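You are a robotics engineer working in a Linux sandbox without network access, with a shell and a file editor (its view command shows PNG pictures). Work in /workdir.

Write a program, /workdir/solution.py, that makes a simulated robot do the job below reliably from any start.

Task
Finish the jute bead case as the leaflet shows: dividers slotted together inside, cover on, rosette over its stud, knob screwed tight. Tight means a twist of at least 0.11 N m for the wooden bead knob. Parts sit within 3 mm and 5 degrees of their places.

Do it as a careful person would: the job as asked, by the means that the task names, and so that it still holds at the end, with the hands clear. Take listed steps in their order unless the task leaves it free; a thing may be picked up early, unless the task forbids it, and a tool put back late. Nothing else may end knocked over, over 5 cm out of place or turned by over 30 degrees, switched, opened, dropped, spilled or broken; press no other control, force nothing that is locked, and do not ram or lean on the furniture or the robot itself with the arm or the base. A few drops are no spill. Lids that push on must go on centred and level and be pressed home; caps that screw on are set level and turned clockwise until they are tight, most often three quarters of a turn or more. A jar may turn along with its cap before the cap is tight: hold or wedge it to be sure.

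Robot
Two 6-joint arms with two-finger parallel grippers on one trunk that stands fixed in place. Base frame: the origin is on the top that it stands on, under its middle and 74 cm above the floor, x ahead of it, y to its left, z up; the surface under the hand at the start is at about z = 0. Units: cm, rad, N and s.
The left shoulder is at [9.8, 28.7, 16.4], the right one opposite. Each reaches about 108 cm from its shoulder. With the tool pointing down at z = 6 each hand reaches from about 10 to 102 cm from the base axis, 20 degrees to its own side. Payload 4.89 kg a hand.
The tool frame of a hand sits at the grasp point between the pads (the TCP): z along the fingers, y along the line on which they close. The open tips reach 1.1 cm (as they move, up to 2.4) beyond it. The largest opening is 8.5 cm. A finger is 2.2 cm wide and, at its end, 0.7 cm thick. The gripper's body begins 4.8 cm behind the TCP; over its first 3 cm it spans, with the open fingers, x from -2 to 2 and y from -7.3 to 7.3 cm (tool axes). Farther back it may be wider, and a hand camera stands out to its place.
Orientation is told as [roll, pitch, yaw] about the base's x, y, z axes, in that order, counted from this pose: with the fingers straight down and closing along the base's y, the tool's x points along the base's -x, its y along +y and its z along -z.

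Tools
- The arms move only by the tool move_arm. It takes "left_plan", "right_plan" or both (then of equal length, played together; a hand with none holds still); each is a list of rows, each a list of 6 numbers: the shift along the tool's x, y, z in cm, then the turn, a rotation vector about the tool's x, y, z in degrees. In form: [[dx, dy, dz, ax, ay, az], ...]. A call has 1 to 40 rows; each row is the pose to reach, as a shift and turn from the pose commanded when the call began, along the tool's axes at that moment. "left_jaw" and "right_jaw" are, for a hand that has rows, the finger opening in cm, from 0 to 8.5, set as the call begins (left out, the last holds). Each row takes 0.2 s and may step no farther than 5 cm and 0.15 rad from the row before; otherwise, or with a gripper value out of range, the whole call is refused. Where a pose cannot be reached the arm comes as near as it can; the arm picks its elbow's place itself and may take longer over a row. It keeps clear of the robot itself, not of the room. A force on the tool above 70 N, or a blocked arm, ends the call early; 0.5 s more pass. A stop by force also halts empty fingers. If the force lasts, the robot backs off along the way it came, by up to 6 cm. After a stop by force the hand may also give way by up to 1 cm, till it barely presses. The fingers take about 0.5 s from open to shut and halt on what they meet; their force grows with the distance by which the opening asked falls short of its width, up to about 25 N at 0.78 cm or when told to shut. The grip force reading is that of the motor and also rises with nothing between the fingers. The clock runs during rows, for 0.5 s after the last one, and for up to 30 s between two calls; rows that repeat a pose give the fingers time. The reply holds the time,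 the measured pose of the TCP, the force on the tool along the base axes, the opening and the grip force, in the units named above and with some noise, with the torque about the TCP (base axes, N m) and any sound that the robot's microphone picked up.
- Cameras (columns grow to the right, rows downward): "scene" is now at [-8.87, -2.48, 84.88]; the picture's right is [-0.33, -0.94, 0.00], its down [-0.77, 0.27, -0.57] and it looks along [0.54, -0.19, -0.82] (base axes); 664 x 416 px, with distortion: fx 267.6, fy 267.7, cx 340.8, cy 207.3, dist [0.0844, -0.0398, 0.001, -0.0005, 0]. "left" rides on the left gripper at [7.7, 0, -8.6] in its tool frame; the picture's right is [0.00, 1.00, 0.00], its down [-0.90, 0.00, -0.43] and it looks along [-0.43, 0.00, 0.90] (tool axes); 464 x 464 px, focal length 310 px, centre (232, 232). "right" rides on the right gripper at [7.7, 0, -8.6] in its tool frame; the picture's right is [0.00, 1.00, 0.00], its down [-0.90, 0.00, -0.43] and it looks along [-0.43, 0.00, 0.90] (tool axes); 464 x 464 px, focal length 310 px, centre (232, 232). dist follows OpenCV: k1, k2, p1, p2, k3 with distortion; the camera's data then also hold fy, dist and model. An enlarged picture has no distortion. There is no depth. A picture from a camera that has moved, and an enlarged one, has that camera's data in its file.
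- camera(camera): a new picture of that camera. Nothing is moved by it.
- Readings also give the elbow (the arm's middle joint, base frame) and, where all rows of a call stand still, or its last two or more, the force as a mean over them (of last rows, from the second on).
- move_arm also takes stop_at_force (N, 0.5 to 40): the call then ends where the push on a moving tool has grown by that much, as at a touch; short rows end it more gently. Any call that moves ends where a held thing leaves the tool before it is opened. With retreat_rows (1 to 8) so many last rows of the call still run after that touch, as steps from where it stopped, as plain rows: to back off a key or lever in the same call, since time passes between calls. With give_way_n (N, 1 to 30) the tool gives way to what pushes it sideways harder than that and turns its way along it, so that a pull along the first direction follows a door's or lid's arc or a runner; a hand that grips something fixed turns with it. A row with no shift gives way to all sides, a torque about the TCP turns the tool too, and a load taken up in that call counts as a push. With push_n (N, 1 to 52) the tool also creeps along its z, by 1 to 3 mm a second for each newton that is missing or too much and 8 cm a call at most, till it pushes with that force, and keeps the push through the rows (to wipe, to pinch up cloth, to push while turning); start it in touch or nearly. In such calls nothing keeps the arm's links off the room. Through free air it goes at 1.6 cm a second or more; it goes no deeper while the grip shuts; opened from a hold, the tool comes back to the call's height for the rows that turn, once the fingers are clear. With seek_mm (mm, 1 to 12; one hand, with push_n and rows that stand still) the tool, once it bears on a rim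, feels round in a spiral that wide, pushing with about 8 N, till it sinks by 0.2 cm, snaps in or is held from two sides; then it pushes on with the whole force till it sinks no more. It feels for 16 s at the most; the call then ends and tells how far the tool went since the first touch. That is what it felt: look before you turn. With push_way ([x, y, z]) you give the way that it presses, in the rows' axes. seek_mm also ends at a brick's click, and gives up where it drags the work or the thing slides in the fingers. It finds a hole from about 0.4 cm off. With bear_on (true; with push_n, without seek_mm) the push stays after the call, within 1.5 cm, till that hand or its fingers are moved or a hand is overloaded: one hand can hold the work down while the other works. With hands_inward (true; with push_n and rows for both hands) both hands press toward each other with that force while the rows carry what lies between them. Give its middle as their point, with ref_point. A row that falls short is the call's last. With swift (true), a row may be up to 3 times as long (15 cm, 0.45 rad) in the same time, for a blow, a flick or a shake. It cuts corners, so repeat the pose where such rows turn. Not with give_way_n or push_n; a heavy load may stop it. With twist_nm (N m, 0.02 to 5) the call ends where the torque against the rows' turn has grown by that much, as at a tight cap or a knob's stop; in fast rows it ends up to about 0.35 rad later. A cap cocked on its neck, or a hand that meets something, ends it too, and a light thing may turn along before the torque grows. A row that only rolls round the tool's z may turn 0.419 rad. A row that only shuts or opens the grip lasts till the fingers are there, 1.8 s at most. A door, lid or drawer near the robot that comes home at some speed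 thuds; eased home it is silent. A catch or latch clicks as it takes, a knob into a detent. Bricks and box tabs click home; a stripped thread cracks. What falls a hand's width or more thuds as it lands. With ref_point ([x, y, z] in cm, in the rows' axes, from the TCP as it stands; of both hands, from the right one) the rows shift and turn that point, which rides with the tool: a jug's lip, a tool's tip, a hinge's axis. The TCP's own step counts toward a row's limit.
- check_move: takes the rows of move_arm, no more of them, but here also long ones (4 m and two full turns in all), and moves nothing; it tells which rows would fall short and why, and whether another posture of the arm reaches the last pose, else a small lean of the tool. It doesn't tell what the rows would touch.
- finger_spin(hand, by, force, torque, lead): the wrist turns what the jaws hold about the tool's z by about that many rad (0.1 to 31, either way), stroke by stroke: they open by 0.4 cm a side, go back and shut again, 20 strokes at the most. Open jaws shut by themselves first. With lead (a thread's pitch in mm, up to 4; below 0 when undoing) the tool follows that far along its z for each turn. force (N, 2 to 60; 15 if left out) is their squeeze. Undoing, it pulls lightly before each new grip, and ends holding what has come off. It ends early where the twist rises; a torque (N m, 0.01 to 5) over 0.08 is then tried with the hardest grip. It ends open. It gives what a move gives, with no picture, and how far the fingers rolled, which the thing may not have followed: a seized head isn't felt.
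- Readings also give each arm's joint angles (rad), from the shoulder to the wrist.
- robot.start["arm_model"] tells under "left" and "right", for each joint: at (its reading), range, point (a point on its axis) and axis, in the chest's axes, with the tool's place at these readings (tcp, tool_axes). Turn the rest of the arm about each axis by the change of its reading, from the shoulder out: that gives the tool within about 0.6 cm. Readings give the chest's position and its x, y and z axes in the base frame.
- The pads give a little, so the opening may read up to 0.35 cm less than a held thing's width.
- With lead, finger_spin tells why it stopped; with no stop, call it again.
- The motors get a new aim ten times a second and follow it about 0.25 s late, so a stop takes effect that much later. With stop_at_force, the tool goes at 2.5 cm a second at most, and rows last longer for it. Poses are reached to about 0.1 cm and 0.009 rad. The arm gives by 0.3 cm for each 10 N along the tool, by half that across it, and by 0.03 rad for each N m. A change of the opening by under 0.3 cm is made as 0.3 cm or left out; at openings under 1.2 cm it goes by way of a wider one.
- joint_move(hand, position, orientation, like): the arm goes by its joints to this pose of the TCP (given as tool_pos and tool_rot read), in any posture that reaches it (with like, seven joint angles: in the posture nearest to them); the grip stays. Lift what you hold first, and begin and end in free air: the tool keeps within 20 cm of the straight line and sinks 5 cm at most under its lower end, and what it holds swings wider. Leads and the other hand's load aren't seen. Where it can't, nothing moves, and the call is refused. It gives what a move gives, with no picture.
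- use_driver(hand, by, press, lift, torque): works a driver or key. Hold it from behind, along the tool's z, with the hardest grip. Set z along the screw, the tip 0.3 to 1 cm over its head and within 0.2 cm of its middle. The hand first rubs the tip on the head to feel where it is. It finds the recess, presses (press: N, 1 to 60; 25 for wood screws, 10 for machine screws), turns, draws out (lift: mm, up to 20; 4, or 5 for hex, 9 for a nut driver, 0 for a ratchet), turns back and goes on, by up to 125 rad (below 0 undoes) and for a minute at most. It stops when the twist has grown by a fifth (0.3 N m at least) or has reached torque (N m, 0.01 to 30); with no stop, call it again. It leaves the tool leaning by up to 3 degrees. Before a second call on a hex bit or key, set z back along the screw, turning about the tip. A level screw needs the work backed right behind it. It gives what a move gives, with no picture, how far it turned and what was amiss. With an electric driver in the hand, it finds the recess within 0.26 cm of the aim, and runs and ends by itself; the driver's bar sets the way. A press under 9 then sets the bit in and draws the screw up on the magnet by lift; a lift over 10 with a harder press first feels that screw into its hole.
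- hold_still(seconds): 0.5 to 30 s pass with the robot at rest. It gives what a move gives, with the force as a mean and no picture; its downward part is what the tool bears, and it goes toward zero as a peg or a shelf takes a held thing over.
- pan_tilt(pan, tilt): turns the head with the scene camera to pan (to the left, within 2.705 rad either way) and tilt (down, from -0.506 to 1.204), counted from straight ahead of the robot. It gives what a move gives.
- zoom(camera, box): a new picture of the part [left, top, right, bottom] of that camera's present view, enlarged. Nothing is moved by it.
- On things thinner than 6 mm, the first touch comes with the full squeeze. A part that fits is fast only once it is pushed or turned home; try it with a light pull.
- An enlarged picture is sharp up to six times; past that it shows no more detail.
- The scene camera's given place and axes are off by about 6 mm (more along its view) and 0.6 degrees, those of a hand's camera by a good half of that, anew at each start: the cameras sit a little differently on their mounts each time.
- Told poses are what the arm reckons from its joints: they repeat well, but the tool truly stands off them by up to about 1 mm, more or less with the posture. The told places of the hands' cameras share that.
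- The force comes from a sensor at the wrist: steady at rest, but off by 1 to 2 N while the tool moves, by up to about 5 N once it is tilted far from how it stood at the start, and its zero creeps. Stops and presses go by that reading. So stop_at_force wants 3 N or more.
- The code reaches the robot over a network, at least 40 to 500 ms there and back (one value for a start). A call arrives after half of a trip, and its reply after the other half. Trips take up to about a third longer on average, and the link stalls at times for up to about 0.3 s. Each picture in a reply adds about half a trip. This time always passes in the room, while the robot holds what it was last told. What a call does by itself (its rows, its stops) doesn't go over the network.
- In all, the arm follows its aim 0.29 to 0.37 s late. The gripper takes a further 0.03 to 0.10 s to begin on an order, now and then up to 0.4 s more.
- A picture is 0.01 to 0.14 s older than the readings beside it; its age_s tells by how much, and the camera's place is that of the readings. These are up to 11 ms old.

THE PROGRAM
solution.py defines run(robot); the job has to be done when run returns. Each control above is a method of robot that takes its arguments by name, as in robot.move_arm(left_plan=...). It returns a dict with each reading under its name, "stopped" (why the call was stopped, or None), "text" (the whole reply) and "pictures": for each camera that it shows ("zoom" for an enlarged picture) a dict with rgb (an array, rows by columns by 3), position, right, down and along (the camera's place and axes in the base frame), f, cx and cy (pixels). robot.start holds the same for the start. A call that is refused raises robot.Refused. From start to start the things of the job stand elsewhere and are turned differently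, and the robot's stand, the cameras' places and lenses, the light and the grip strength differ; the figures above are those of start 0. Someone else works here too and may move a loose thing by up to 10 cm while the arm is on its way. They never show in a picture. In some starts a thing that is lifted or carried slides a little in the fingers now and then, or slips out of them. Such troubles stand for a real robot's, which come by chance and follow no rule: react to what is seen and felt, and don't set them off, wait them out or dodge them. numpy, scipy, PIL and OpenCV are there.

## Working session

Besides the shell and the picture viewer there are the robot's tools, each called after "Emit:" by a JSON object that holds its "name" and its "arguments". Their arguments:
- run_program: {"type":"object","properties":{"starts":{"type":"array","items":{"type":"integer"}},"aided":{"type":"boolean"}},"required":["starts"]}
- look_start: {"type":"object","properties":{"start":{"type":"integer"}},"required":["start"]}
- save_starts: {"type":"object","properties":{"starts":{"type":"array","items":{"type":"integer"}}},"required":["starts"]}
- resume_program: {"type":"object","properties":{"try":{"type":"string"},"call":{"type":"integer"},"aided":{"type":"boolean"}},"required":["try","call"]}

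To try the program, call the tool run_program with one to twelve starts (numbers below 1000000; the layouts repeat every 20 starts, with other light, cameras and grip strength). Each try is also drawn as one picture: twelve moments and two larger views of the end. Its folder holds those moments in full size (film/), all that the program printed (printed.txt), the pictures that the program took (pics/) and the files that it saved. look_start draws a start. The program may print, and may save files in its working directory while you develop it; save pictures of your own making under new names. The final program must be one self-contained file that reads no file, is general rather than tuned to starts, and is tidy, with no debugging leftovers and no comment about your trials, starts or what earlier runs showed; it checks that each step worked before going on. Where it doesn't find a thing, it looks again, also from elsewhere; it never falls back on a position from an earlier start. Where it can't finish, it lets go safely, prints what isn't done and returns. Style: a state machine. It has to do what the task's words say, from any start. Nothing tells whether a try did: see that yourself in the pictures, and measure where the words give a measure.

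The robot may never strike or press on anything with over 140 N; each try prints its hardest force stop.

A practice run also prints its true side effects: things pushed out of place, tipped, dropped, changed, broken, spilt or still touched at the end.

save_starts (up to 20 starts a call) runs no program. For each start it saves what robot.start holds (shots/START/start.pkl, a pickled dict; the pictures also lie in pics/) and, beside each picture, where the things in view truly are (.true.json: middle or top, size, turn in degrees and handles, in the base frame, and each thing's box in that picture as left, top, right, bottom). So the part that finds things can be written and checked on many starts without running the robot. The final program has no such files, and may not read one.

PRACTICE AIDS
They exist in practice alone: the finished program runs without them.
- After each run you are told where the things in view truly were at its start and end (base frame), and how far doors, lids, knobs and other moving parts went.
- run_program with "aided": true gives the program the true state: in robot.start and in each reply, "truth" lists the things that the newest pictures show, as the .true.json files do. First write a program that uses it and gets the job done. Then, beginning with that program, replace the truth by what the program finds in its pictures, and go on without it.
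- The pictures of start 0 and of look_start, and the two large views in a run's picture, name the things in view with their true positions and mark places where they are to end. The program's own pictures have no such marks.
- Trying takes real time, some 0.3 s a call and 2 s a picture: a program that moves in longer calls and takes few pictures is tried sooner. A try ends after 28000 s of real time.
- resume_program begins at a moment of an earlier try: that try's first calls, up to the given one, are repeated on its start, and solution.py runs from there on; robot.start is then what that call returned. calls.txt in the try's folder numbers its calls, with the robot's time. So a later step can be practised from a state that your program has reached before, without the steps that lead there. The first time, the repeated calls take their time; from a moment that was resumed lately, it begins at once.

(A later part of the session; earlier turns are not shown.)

Emit:
{"name": "run_program", "arguments": {"starts": [105,106,107,108,109,110,111,112,113,114,115,116], "aided": false}}

```text
start 105: the program ran to its end; ended at 720 s after 300 calls; force stops 0; side effects: none; picture: runs/066_start105/film.png
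truly, at the start (base frame, cm): long card divider middle [32.5, 14.0, 2.8], turned 0.0 degrees; long card divider middle [32.5, 19.5, 2.8], turned 0.0 degrees; short card divider middle [32.5, 25.0, 2.8], turned 0.0 degrees; short card divider middle [32.5, 30.5, 2.8], turned 0.0 degrees; short card divider middle [32.5, 36.0, 2.8], turned 0.0 degrees; bead case cover middle [32.5, -21.0, 3.2], turned -90.0 degrees; pierced rosette middle [21.6, -36.2, 1.4], turned -119.0 degrees; wooden bead knob middle [42.5, -22.4, 1.9], turned 145.0 degrees; bead case leaflet middle [59.0, -10.1, 13.3], turned -88.0 degrees; jute bead case middle [32.5, 0.5, 3.5], turned -90.0 degrees; project board middle [32.5, 0.5, 1.4], turned -90.0 degrees
truly, at the end (base frame, cm): long card divider middle [34.2, 0.5, 3.3], turned -89.0 degrees; long card divider middle [30.8, 0.5, 3.3], turned -89.0 degrees; short card divider middle [32.5, -3.3, 3.3], turned 1.0 degrees; short card divider middle [32.5, 0.5, 3.3], turned 0.0 degrees; short card divider middle [32.4, 4.3, 3.3], turned 0.0 degrees; bead case cover middle [32.5, 0.5, 7.7], turned -89.0 degrees; pierced rosette middle [32.5, 0.4, 8.3], turned -144.0 degrees; wooden bead knob middle [32.5, 0.5, 9.8], turned 70.0 degrees; bead case leaflet middle [59.0, -10.1, 13.3], turned -88.0 degrees; light switch rocker middle [73.5, -52.0, 45.3], turned to 7.0 degrees (shut -7.0, open 7.0)
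truly, parts that move: light switch rocker turns from -7 (shut) to 7 (open) degrees: 7 at the start, 7 to 7 on the way, 7 at the end
The long divider is seen 0.3 mm and 0.2 degrees from its place.
Setback: the long divider is not seen in the hand
The long divider is seen 0.6 mm and 0.3 degrees from its place.
The short divider is seen 0.5 mm and 0.3 degrees from its place.
The short divider is seen 0.7 mm and 0.5 degrees from its place.
The short divider is seen 0.3 mm and 0.2 degrees from its place.
The cover is seen 0.9 mm and 0.4 degrees from its place.
The rosette is seen 0.7 mm and 2.0 degrees from its place.
The knob has been tightened to 0.16 N m.
The knob is seen 0.2 mm and 0.7 degrees from its place.
The bead case is finished.

start 106: the program ran to its end; ended at 687 s after 273 calls; force stops 0; side effects: none; picture: runs/066_start106/film.png
truly, at the start (base frame, cm): long card divider middle [32.5, 4.0, 2.8], turned 0.0 degrees; long card divider middle [32.5, 9.5, 2.8], turned 0.0 degrees; short card divider middle [32.5, 15.0, 2.8], turned 0.0 degrees; short card divider middle [32.5, 20.5, 2.8], turned 0.0 degrees; short card divider middle [32.5, 26.0, 2.8], turned 0.0 degrees; bead case cover middle [36.8, -28.8, 3.2], turned -45.0 degrees; pierced rosette middle [22.6, -36.5, 1.4], turned -90.0 degrees; wooden bead knob middle [42.9, -46.8, 1.9], turned -156.0 degrees; bead case leaflet middle [59.8, -4.9, 13.3], turned -89.0 degrees; jute bead case middle [32.5, -9.5, 3.5], turned -90.0 degrees
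truly, at the end (base frame, cm): long card divider middle [34.2, -9.5, 3.3], turned -90.0 degrees; long card divider middle [30.8, -9.4, 3.3], turned -91.0 degrees; short card divider middle [32.5, -13.3, 3.3], turned 0.0 degrees; short card divider middle [32.5, -9.4, 3.3], turned 0.0 degrees; short card divider middle [32.5, -5.6, 3.3], turned -1.0 degrees; bead case cover middle [32.5, -9.5, 7.7], turned -90.0 degrees; pierced rosette middle [32.6, -9.5, 8.3], turned -107.0 degrees; wooden bead knob middle [32.5, -9.5, 9.8], turned 156.0 degrees; jute bead case middle [32.5, -9.5, 3.5], turned -91.0 degrees; project board middle [32.5, -9.5, 1.4], turned -90.0 degrees
The long divider is seen 0.2 mm and 0.2 degrees from its place.
The long divider is seen 0.4 mm and 0.5 degrees from its place.
The short divider is seen 0.9 mm and 0.8 degrees from its place.
The short divider is seen 0.7 mm and 1.1 degrees from its place.
The short divider is seen 0.8 mm and 0.8 degrees from its place.
The cover is seen 1.1 mm and 1.1 degrees from its place.
The rosette is seen 1.1 mm and 1.4 degrees from its place.
The knob has been tightened to 0.16 N m.
The knob is seen 0.4 mm and 0.7 degrees from its place.
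The bead case is finished.

start 107: the program ran to its end; ended at 801 s after 324 calls; force stops 0; side effects: none; picture: runs/066_start107/film.png
truly, at the start (base frame, cm): long card divider middle [32.5, 9.0, 2.8], turned 0.0 degrees; long card divider middle [32.5, 14.5, 2.8], turned 0.0 degrees; short card divider middle [32.5, 20.0, 2.8], turned 0.0 degrees; short card divider middle [32.5, 25.5, 2.8], turned 0.0 degrees; short card divider middle [32.5, 31.0, 2.8], turned 0.0 degrees; bead case cover middle [38.1, -23.9, 3.2], turned -81.0 degrees; pierced rosette middle [21.8, -36.6, 1.4], turned 131.0 degrees; wooden bead knob middle [40.2, -46.0, 1.1], turned -177.0 degrees; bead case leaflet middle [59.9, 6.0, 13.3], turned -94.0 degrees; jute bead case middle [32.5, -4.5, 3.5], turned -90.0 degrees; project board middle [32.5, -4.5, 1.4], turned -90.0 degrees
truly, at the end (base frame, cm): long card divider middle [34.2, -4.4, 3.3], turned -90.0 degrees; long card divider middle [30.8, -4.5, 3.3], turned -89.0 degrees; short card divider middle [32.5, -8.3, 3.3], turned 1.0 degrees; short card divider middle [32.5, -4.5, 3.3], turned 0.0 degrees; short card divider middle [32.4, -0.7, 3.3], turned 1.0 degrees; bead case cover middle [32.5, -4.5, 7.7], turned -89.0 degrees; pierced rosette middle [32.5, -4.5, 8.3], turned 136.0 degrees; wooden bead knob middle [32.5, -4.5, 9.8], turned -142.0 degrees; jute bead case middle [32.5, -4.5, 3.5], turned -89.0 degrees; light switch rocker middle [73.5, -57.0, 45.3], turned to 7.0 degrees (shut -7.0, open 7.0); bead case leaflet middle [59.9, 6.0, 13.3], turned -94.0 degrees
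truly, parts that move: light switch rocker turns from -7 (shut) to 7 (open) degrees: 7 at the start, 7 to 7 on the way, 7 at the end
The long divider is seen 0.4 mm and 0.5 degrees from its place.
The long divider is seen 0.6 mm and 0.7 degrees from its place.
The short divider is seen 0.7 mm and 0.9 degrees from its place.
Setback: the short divider slipped out of the left hand
The short divider is seen 0.8 mm and 1.0 degrees from its place.
The short divider is seen 0.7 mm and 0.7 degrees from its place.
Setback: the cover is no longer where it was seen
The cover is seen 0.5 mm and 0.6 degrees from its place.
The rosette is seen 1.5 mm and 0.9 degrees from its place.
The knob has been tightened to 0.16 N m.
The knob is seen 0.9 mm and 0.3 degrees from its place.
The bead case is finished.

start 108: the program ran to its end; ended at 718 s after 321 calls; force stops 0; side effects: none; picture: runs/066_start108/film.png
truly, at the start (base frame, cm): long card divider middle [32.5, 14.0, 2.8], turned 0.0 degrees; long card divider middle [32.5, 19.5, 2.8], turned 0.0 degrees; short card divider middle [32.5, 25.0, 2.8], turned 0.0 degrees; short card divider middle [32.5, 30.5, 2.8], turned 0.0 degrees; short card divider middle [32.5, 36.0, 2.8], turned 0.0 degrees; bead case cover middle [36.5, -20.4, 3.2], turned -63.0 degrees; pierced rosette middle [20.7, -38.2, 1.1], turned 170.0 degrees; wooden bead knob middle [19.2, -19.7, 1.1], turned 82.0 degrees; bead case leaflet middle [59.8, -4.4, 13.3], turned -90.0 degrees; jute bead case middle [32.5, 0.5, 3.5], turned -90.0 degrees; project board middle [32.5, 0.5, 1.4], turned -90.0 degrees
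truly, at the end (base frame, cm): long card divider middle [34.2, 0.5, 3.3], turned -90.0 degrees; long card divider middle [30.8, 0.5, 3.3], turned -90.0 degrees; short card divider middle [32.5, -3.3, 3.3], turned 1.0 degrees; short card divider middle [32.5, 0.5, 3.3], turned 1.0 degrees; short card divider middle [32.5, 4.3, 3.3], turned 0.0 degrees; bead case cover middle [32.5, 0.5, 7.7], turned -90.0 degrees; pierced rosette middle [32.5, 0.4, 8.3], turned 166.0 degrees; wooden bead knob middle [32.5, 0.5, 9.8], turned 122.0 degrees
The long divider is seen 1.0 mm and 0.4 degrees from its place.
The long divider is seen 0.4 mm and 0.1 degrees from its place.
The short divider is seen 0.7 mm and 0.7 degrees from its place.
The short divider is seen 0.3 mm and 0.6 degrees from its place.
Setback: the short divider slipped out of the left hand
The short divider is seen 0.2 mm and 0.3 degrees from its place.
The cover is seen 0.2 mm and 0.4 degrees from its place.
Setback: the rosette is no longer where it was seen
The rosette is seen 2.0 mm and 2.0 degrees from its place.
The knob has been tightened to 0.16 N m.
The knob is seen 0.9 mm and 1.1 degrees from its place.
The bead case is finished.

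start 109: the program ran to its end; ended at 660 s after 286 calls; force stops 0; side effects: none; picture: runs/066_start109/film.png
truly, at the start (base frame, cm): long card divider middle [32.5, 14.0, 2.8], turned 0.0 degrees; long card divider middle [32.5, 19.5, 2.8], turned 0.0 degrees; short card divider middle [32.5, 25.0, 2.8], turned 0.0 degrees; short card divider middle [32.5, 30.5, 2.8], turned 0.0 degrees; short card divider middle [32.5, 36.0, 2.8], turned 0.0 degrees; bead case cover middle [36.7, -19.7, 3.2], turned -109.0 degrees; pierced rosette middle [22.6, -31.3, 1.4], turned 119.0 degrees; wooden bead knob middle [36.7, -32.1, 1.9], turned 66.0 degrees; bead case leaflet middle [59.3, -8.1, 13.3], turned -90.0 degrees; jute bead case middle [32.5, 0.5, 3.5], turned -90.0 degrees; project board middle [32.5, 0.5, 1.4], turned -90.0 degrees
truly, at the end (base frame, cm): long card divider middle [34.2, 0.5, 3.3], turned -90.0 degrees; long card divider middle [30.8, 0.5, 3.3], turned -90.0 degrees; short card divider middle [32.4, -3.3, 3.3], turned 0.0 degrees; short card divider middle [32.4, 0.5, 3.3], turned 0.0 degrees; short card divider middle [32.5, 4.4, 3.3], turned 0.0 degrees; bead case cover middle [32.5, 0.5, 7.7], turned -90.0 degrees; pierced rosette middle [32.4, 0.5, 8.3], turned 132.0 degrees; wooden bead knob middle [32.5, 0.5, 9.8], turned 79.0 degrees; bead case leaflet middle [59.3, -8.1, 13.3], turned -90.0 degrees
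The long divider is seen 0.4 mm and 0.3 degrees from its place.
The long divider is seen 0.7 mm and 0.3 degrees from its place.
The short divider is seen 0.5 mm and 0.3 degrees from its place.
The short divider is seen 0.7 mm and 0.2 degrees from its place.
The short divider is seen 0.5 mm and 0.5 degrees from its place.
The cover is seen 1.0 mm and 0.1 degrees from its place.
The rosette is seen 2.2 mm and 1.4 degrees from its place.
The knob has been tightened to 0.16 N m.
The knob is seen 0.4 mm and 0.8 degrees from its place.
The bead case is finished.

start 110: the program ran to its end; ended at 730 s after 315 calls; force stops 0; side effects: none; picture: runs/066_start110/film.png
truly, at the start (base frame, cm): long card divider middle [32.5, 4.0, 2.8], turned 0.0 degrees; long card divider middle [32.5, 9.5, 2.8], turned 0.0 degrees; short card divider middle [32.5, 15.0, 2.8], turned 0.0 degrees; short card divider middle [32.5, 20.5, 2.8], turned 0.0 degrees; short card divider middle [32.5, 26.0, 2.8], turned 0.0 degrees; bead case cover middle [32.5, -31.0, 3.2], turned -90.0 degrees; wooden bead knob middle [38.5, -43.3, 1.9], turned -77.0 degrees; bead case leaflet middle [58.6, -15.1, 13.3], turned -95.0 degrees
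truly, at the end (base frame, cm): long card divider middle [34.2, -9.5, 3.3], turned -89.0 degrees; long card divider middle [30.8, -9.5, 3.3], turned -89.0 degrees; short card divider middle [32.5, -13.3, 3.3], turned 1.0 degrees; short card divider middle [32.5, -9.5, 3.3], turned 2.0 degrees; short card divider middle [32.4, -5.7, 3.3], turned 1.0 degrees; bead case cover middle [32.5, -9.5, 7.7], turned -89.0 degrees; pierced rosette middle [32.5, -9.5, 8.3], turned -179.0 degrees; wooden bead knob middle [32.5, -9.5, 9.8], turned -40.0 degrees; bead case leaflet middle [58.6, -15.1, 13.3], turned -95.0 degrees; jute bead case middle [32.5, -9.5, 3.5], turned -90.0 degrees; project board middle [32.5, -9.5, 1.4], turned -90.0 degrees
The long divider is seen 1.1 mm and 0.6 degrees from its place.
The long divider is seen 1.3 mm and 0.4 degrees from its place.
The short divider is seen 0.9 mm and 0.6 degrees from its place.
Setback: the short divider slipped out of the left hand
The short divider is seen 0.9 mm and 0.4 degrees from its place.
The short divider is seen 0.8 mm and 1.1 degrees from its place.
The cover is seen 0.8 mm and 0.3 degrees from its place.
The rosette is seen 3.2 mm and 1.6 degrees from its place.
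The knob has been tightened to 0.16 N m.
The knob is seen 0.9 mm and 0.3 degrees from its place.
The bead case is finished.

start 111: the program ran to its end; ended at 682 s after 289 calls; force stops 0; side effects: none; picture: runs/066_start111/film.png
truly, at the start (base frame, cm): long card divider middle [32.5, 14.0, 2.8], turned 0.0 degrees; long card divider middle [32.5, 19.5, 2.8], turned 0.0 degrees; short card divider middle [32.5, 25.0, 2.8], turned 0.0 degrees; short card divider middle [32.5, 30.5, 2.8], turned 0.0 degrees; short card divider middle [32.5, 36.0, 2.8], turned 0.0 degrees; bead case cover middle [30.7, -19.1, 3.2], turned 71.0 degrees; pierced rosette middle [14.9, -27.3, 0.5], turned -15.0 degrees; wooden bead knob middle [42.4, -30.8, 1.9], turned -40.0 degrees; bead case leaflet middle [58.9, 10.2, 13.3], turned -90.0 degrees; jute bead case middle [32.5, 0.5, 3.5], turned -90.0 degrees; project board middle [32.5, 0.5, 1.4], turned -90.0 degrees
truly, at the end (base frame, cm): long card divider middle [34.2, 0.6, 3.3], turned -90.0 degrees; long card divider middle [30.8, 0.6, 3.3], turned -90.0 degrees; short card divider middle [32.5, -3.2, 3.3], turned 1.0 degrees; short card divider middle [32.5, 0.6, 3.3], turned 1.0 degrees; short card divider middle [32.5, 4.4, 3.3], turned 0.0 degrees; bead case cover middle [32.4, 0.6, 7.7], turned 90.0 degrees; pierced rosette middle [32.4, 0.7, 8.3], turned -64.0 degrees; wooden bead knob middle [32.4, 0.6, 9.8], turned -98.0 degrees; bead case leaflet middle [58.9, 10.2, 13.3], turned -90.0 degrees
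The long divider is seen 0.7 mm and 0.4 degrees from its place.
The long divider is seen 0.2 mm and 0.4 degrees from its place.
The short divider is seen 0.6 mm and 1.0 degrees from its place.
The short divider is seen 0.3 mm and 0.7 degrees from its place.
The short divider is seen 0.4 mm and 0.5 degrees from its place.
The cover is seen 0.6 mm and 0.1 degrees from its place.
The rosette is seen 0.8 mm and 2.0 degrees from its place.
The knob has been tightened to 0.16 N m.
The knob is seen 1.6 mm and 0.4 degrees from its place.
The bead case is finished.

start 112: the program ran to its end; ended at 770 s after 322 calls; force stops 0; side effects: none; picture: runs/066_start112/film.png
truly, at the start (base frame, cm): long card divider middle [32.5, 14.0, 2.8], turned 0.0 degrees; long card divider middle [32.5, 19.5, 2.8], turned 0.0 degrees; short card divider middle [32.5, 25.0, 2.8], turned 0.0 degrees; short card divider middle [32.5, 30.5, 2.8], turned 0.0 degrees; short card divider middle [32.5, 36.0, 2.8], turned 0.0 degrees; bead case cover middle [32.5, -21.0, 3.2], turned -90.0 degrees; pierced rosette middle [21.9, -35.3, 1.4], turned -76.0 degrees; wooden bead knob middle [44.6, -26.2, 1.4], turned 128.0 degrees; bead case leaflet middle [60.2, 6.1, 13.3], turned -83.0 degrees; jute bead case middle [32.5, 0.5, 3.5], turned -90.0 degrees; project board middle [32.5, 0.5, 1.4], turned -90.0 degrees
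truly, at the end (base frame, cm): long card divider middle [34.2, 0.6, 3.3], turned -89.0 degrees; long card divider middle [30.8, 0.5, 3.3], turned -89.0 degrees; short card divider middle [32.5, -3.3, 3.3], turned 1.0 degrees; short card divider middle [32.5, 0.5, 3.3], turned 1.0 degrees; short card divider middle [32.5, 4.4, 3.3], turned 1.0 degrees; bead case cover middle [32.5, 0.5, 7.7], turned -89.0 degrees; pierced rosette middle [32.5, 0.4, 8.3], turned -91.0 degrees; wooden bead knob middle [32.5, 0.5, 9.8], turned 77.0 degrees; light switch rocker middle [73.5, -52.0, 45.3], turned to 7.0 degrees (shut -7.0, open 7.0)
truly, parts that move: light switch rocker turns from -7 (shut) to 7 (open) degrees: 7 at the start, 7 to 7 on the way, 7 at the end
The long divider is seen 1.1 mm and 0.6 degrees from its place.
The long divider is seen 0.6 mm and 0.4 degrees from its place.
The short divider is seen 1.1 mm and 1.3 degrees from its place.
Setback: the short divider slipped out of the left hand
The short divider is seen 1.2 mm and 0.3 degrees from its place.
The short divider is seen 1.3 mm and 0.2 degrees from its place.
The cover is seen 0.5 mm and 0.7 degrees from its place.
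The rosette is seen 1.2 mm and 1.0 degrees from its place.
The knob has been tightened to 0.16 N m.
The knob is seen 0.6 mm and 0.5 degrees from its place.
The bead case is finished.

start 113: the program ran to its end; ended at 737 s after 290 calls; force stops 0; side effects: none; picture: runs/066_start113/film.png
truly, at the start (base frame, cm): long card divider middle [32.5, 9.0, 2.8], turned 0.0 degrees; long card divider middle [32.5, 14.5, 2.8], turned 0.0 degrees; short card divider middle [32.5, 20.0, 2.8], turned 0.0 degrees; short card divider middle [32.5, 25.5, 2.8], turned 0.0 degrees; short card divider middle [32.5, 31.0, 2.8], turned 0.0 degrees; bead case cover middle [32.5, -26.0, 3.2], turned -90.0 degrees; pierced rosette middle [22.9, -39.5, 1.4], turned -134.0 degrees; wooden bead knob middle [21.9, -29.4, 1.9], turned 147.0 degrees; bead case leaflet middle [58.3, 8.7, 13.3], turned -83.0 degrees; jute bead case middle [32.5, -4.5, 3.5], turned -90.0 degrees; project board middle [32.5, -4.5, 1.4], turned -90.0 degrees
truly, at the end (base frame, cm): long card divider middle [34.2, -4.5, 3.3], turned -90.0 degrees; long card divider middle [30.8, -4.5, 3.3], turned -90.0 degrees; short card divider middle [32.5, -8.3, 3.3], turned 0.0 degrees; short card divider middle [32.4, -4.6, 3.3], turned 0.0 degrees; short card divider middle [32.5, -0.7, 3.3], turned 1.0 degrees; bead case cover middle [32.5, -4.5, 7.7], turned -89.0 degrees; pierced rosette middle [32.5, -4.6, 8.3], turned -145.0 degrees; wooden bead knob middle [32.5, -4.5, 9.8], turned 111.0 degrees; bead case leaflet middle [58.3, 8.7, 13.3], turned -83.0 degrees; jute bead case middle [32.5, -4.5, 3.5], turned -90.0 degrees
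The long divider is seen 1.0 mm and 0.5 degrees from its place.
The long divider is seen 0.6 mm and 0.4 degrees from its place.
The short divider is seen 1.2 mm and 0.4 degrees from its place.
The short divider is seen 1.7 mm and 0.4 degrees from its place.
The short divider is seen 0.6 mm and 0.9 degrees from its place.
The cover is seen 0.6 mm and 0.3 degrees from its place.
The rosette is seen 1.5 mm and 1.4 degrees from its place.
The knob has been tightened to 0.16 N m.
The knob is seen 0.3 mm and 0.4 degrees from its place.
The bead case is finished.

start 114: the program ran to its end; ended at 751 s after 323 calls; force stops 0; side effects: none; picture: runs/066_start114/film.png
truly, at the start (base frame, cm): long card divider middle [27.5, 9.0, 2.8], turned 0.0 degrees; long card divider middle [27.5, 14.5, 2.8], turned 0.0 degrees; short card divider middle [27.5, 20.0, 2.8], turned 0.0 degrees; short card divider middle [27.5, 25.5, 2.8], turned 0.0 degrees; short card divider middle [27.5, 31.0, 2.8], turned 0.0 degrees; bead case cover middle [27.5, -26.0, 3.2], turned -90.0 degrees; pierced rosette middle [15.3, -34.4, 1.1], turned -4.0 degrees; wooden bead knob middle [30.7, -46.0, 1.1], turned 174.0 degrees; bead case leaflet middle [54.0, -5.1, 13.3], turned -97.0 degrees; jute bead case middle [27.5, -4.5, 3.5], turned -90.0 degrees; project board middle [27.5, -4.5, 1.4], turned -90.0 degrees
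truly, at the end (base frame, cm): long card divider middle [29.1, -4.4, 3.3], turned -90.0 degrees; long card divider middle [25.7, -4.4, 3.3], turned -90.0 degrees; short card divider middle [27.4, -8.2, 3.3], turned 0.0 degrees; short card divider middle [27.4, -4.4, 3.3], turned -1.0 degrees; short card divider middle [27.5, -0.6, 3.3], turned 0.0 degrees; bead case cover middle [27.4, -4.4, 7.7], turned -91.0 degrees; pierced rosette middle [27.3, -4.4, 8.4], turned -55.0 degrees; wooden bead knob middle [27.4, -4.4, 9.8], turned -50.0 degrees; bead case leaflet middle [54.0, -5.1, 13.3], turned -97.0 degrees; jute bead case middle [27.5, -4.5, 3.5], turned -90.0 degrees
truly, parts that move: light switch rocker turns from -7 (shut) to 7 (open) degrees: 7 at the start, 7 to 7 on the way, 7 at the end
The long divider is seen 0.3 mm and 0.3 degrees from its place.
The long divider is seen 0.4 mm and 0.2 degrees from its place.
The short divider is seen 0.9 mm and 0.5 degrees from its place.
The short divider is seen 0.9 mm and 0.2 degrees from its place.
The short divider is seen 1.0 mm and 0.1 degrees from its place.
The cover is seen 0.6 mm and 0.2 degrees from its place.
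Setback: the rosette has shifted in the hand
The rosette is seen 1.2 mm and 2.4 degrees from its place.
The knob has been tightened to 0.16 N m.
The knob is seen 1.1 mm and 0.4 degrees from its place.
The bead case is finished.

start 115: the program ran to its end; ended at 748 s after 330 calls; force stops 0; side effects: none; picture: runs/066_start115/film.png
truly, at the start (base frame, cm): long card divider middle [27.5, 19.0, 2.8], turned 0.0 degrees; long card divider middle [27.5, 24.5, 2.8], turned 0.0 degrees; short card divider middle [27.5, 30.0, 2.8], turned 0.0 degrees; short card divider middle [27.5, 35.5, 2.8], turned 0.0 degrees; short card divider middle [27.5, 41.0, 2.8], turned 0.0 degrees; bead case cover middle [30.6, -16.2, 3.2], turned -111.0 degrees; pierced rosette middle [24.0, -35.9, 0.5], turned 114.0 degrees; wooden bead knob middle [18.4, -6.8, 1.9], turned -105.0 degrees; bead case leaflet middle [53.2, 15.6, 13.3], turned -83.0 degrees; jute bead case middle [27.5, 5.5, 3.5], turned -90.0 degrees; project board middle [27.5, 5.5, 1.4], turned -90.0 degrees
truly, at the end (base frame, cm): long card divider middle [29.3, 5.5, 3.3], turned -90.0 degrees; long card divider middle [25.9, 5.6, 3.3], turned -90.0 degrees; short card divider middle [27.5, 1.7, 3.3], turned -1.0 degrees; short card divider middle [27.5, 5.5, 3.3], turned -1.0 degrees; short card divider middle [27.6, 9.4, 3.3], turned -1.0 degrees; bead case cover middle [27.5, 5.5, 7.7], turned -90.0 degrees; pierced rosette middle [27.6, 5.6, 8.3], turned 31.0 degrees; wooden bead knob middle [27.5, 5.5, 9.8], turned 160.0 degrees; bead case leaflet middle [53.2, 15.6, 13.3], turned -83.0 degrees; jute bead case middle [27.5, 5.5, 3.5], turned -90.0 degrees; project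 board middle [27.5, 5.5, 1.4], turned -90.0 degrees
Setback: the long divider slipped out of the left hand
The long divider is seen 0.6 mm and 0.2 degrees from its place.
The long divider is seen 0.8 mm and 0.5 degrees from its place.
The short divider is seen 0.7 mm and 0.6 degrees from its place.
The short divider is seen 0.7 mm and 0.6 degrees from its place.
The short divider is seen 0.9 mm and 0.7 degrees from its place.
The cover is seen 0.8 mm and 1.1 degrees from its place.
The rosette is seen 0.9 mm and 1.4 degrees from its place.
The knob has been tightened to 0.16 N m.
The knob is seen 1.1 mm and 0.3 degrees from its place.
The bead case is finished.

start 116: the program ran to its end; ended at 657 s after 287 calls; force stops 0; side effects: none; picture: runs/066_start116/film.png
truly, at the start (base frame, cm): long card divider middle [32.5, 4.0, 2.8], turned 0.0 degrees; long card divider middle [32.5, 9.5, 2.8], turned 0.0 degrees; short card divider middle [32.5, 15.0, 2.8], turned 0.0 degrees; short card divider middle [32.5, 20.5, 2.8], turned 0.0 degrees; short card divider middle [32.5, 26.0, 2.8], turned 0.0 degrees; bead case cover middle [34.1, -25.7, 3.2], turned -178.0 degrees; pierced rosette middle [24.8, -44.8, 1.4], turned 87.0 degrees; wooden bead knob middle [38.1, -42.1, 1.9], turned 92.0 degrees; bead case leaflet middle [58.8, -15.7, 13.3], turned -90.0 degrees; jute bead case middle [32.5, -9.5, 3.5], turned -90.0 degrees
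truly, at the end (base frame, cm): long card divider middle [34.2, -9.5, 3.3], turned -91.0 degrees; long card divider middle [30.8, -9.5, 3.3], turned -91.0 degrees; short card divider middle [32.5, -13.3, 3.3], turned 0.0 degrees; short card divider middle [32.5, -9.5, 3.3], turned 0.0 degrees; short card divider middle [32.6, -5.7, 3.3], turned 0.0 degrees; bead case cover middle [32.5, -9.6, 7.7], turned -90.0 degrees; pierced rosette middle [32.6, -9.6, 8.3], turned 91.0 degrees; wooden bead knob middle [32.5, -9.6, 9.8], turned 121.0 degrees; bead case leaflet middle [58.8, -15.7, 13.3], turned -90.0 degrees; jute bead case middle [32.5, -9.5, 3.5], turned -90.0 degrees; project board middle [32.5, -9.5, 1.4], turned -90.0 degrees
The long divider is seen 0.6 mm and 0.5 degrees from its place.
The long divider is seen 1.0 mm and 0.9 degrees from its place.
The short divider is seen 0.4 mm and 0.5 degrees from its place.
The short divider is seen 0.6 mm and 0.6 degrees from its place.
The short divider is seen 0.9 mm and 0.5 degrees from its place.
The cover is seen 0.2 mm and 0.6 degrees from its place.
The rosette is seen 0.9 mm and 1.1 degrees from its place.
The knob has been tightened to 0.16 N m.
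The knob is seen 0.9 mm and 0.8 degrees from its place.
The bead case is finished.
```

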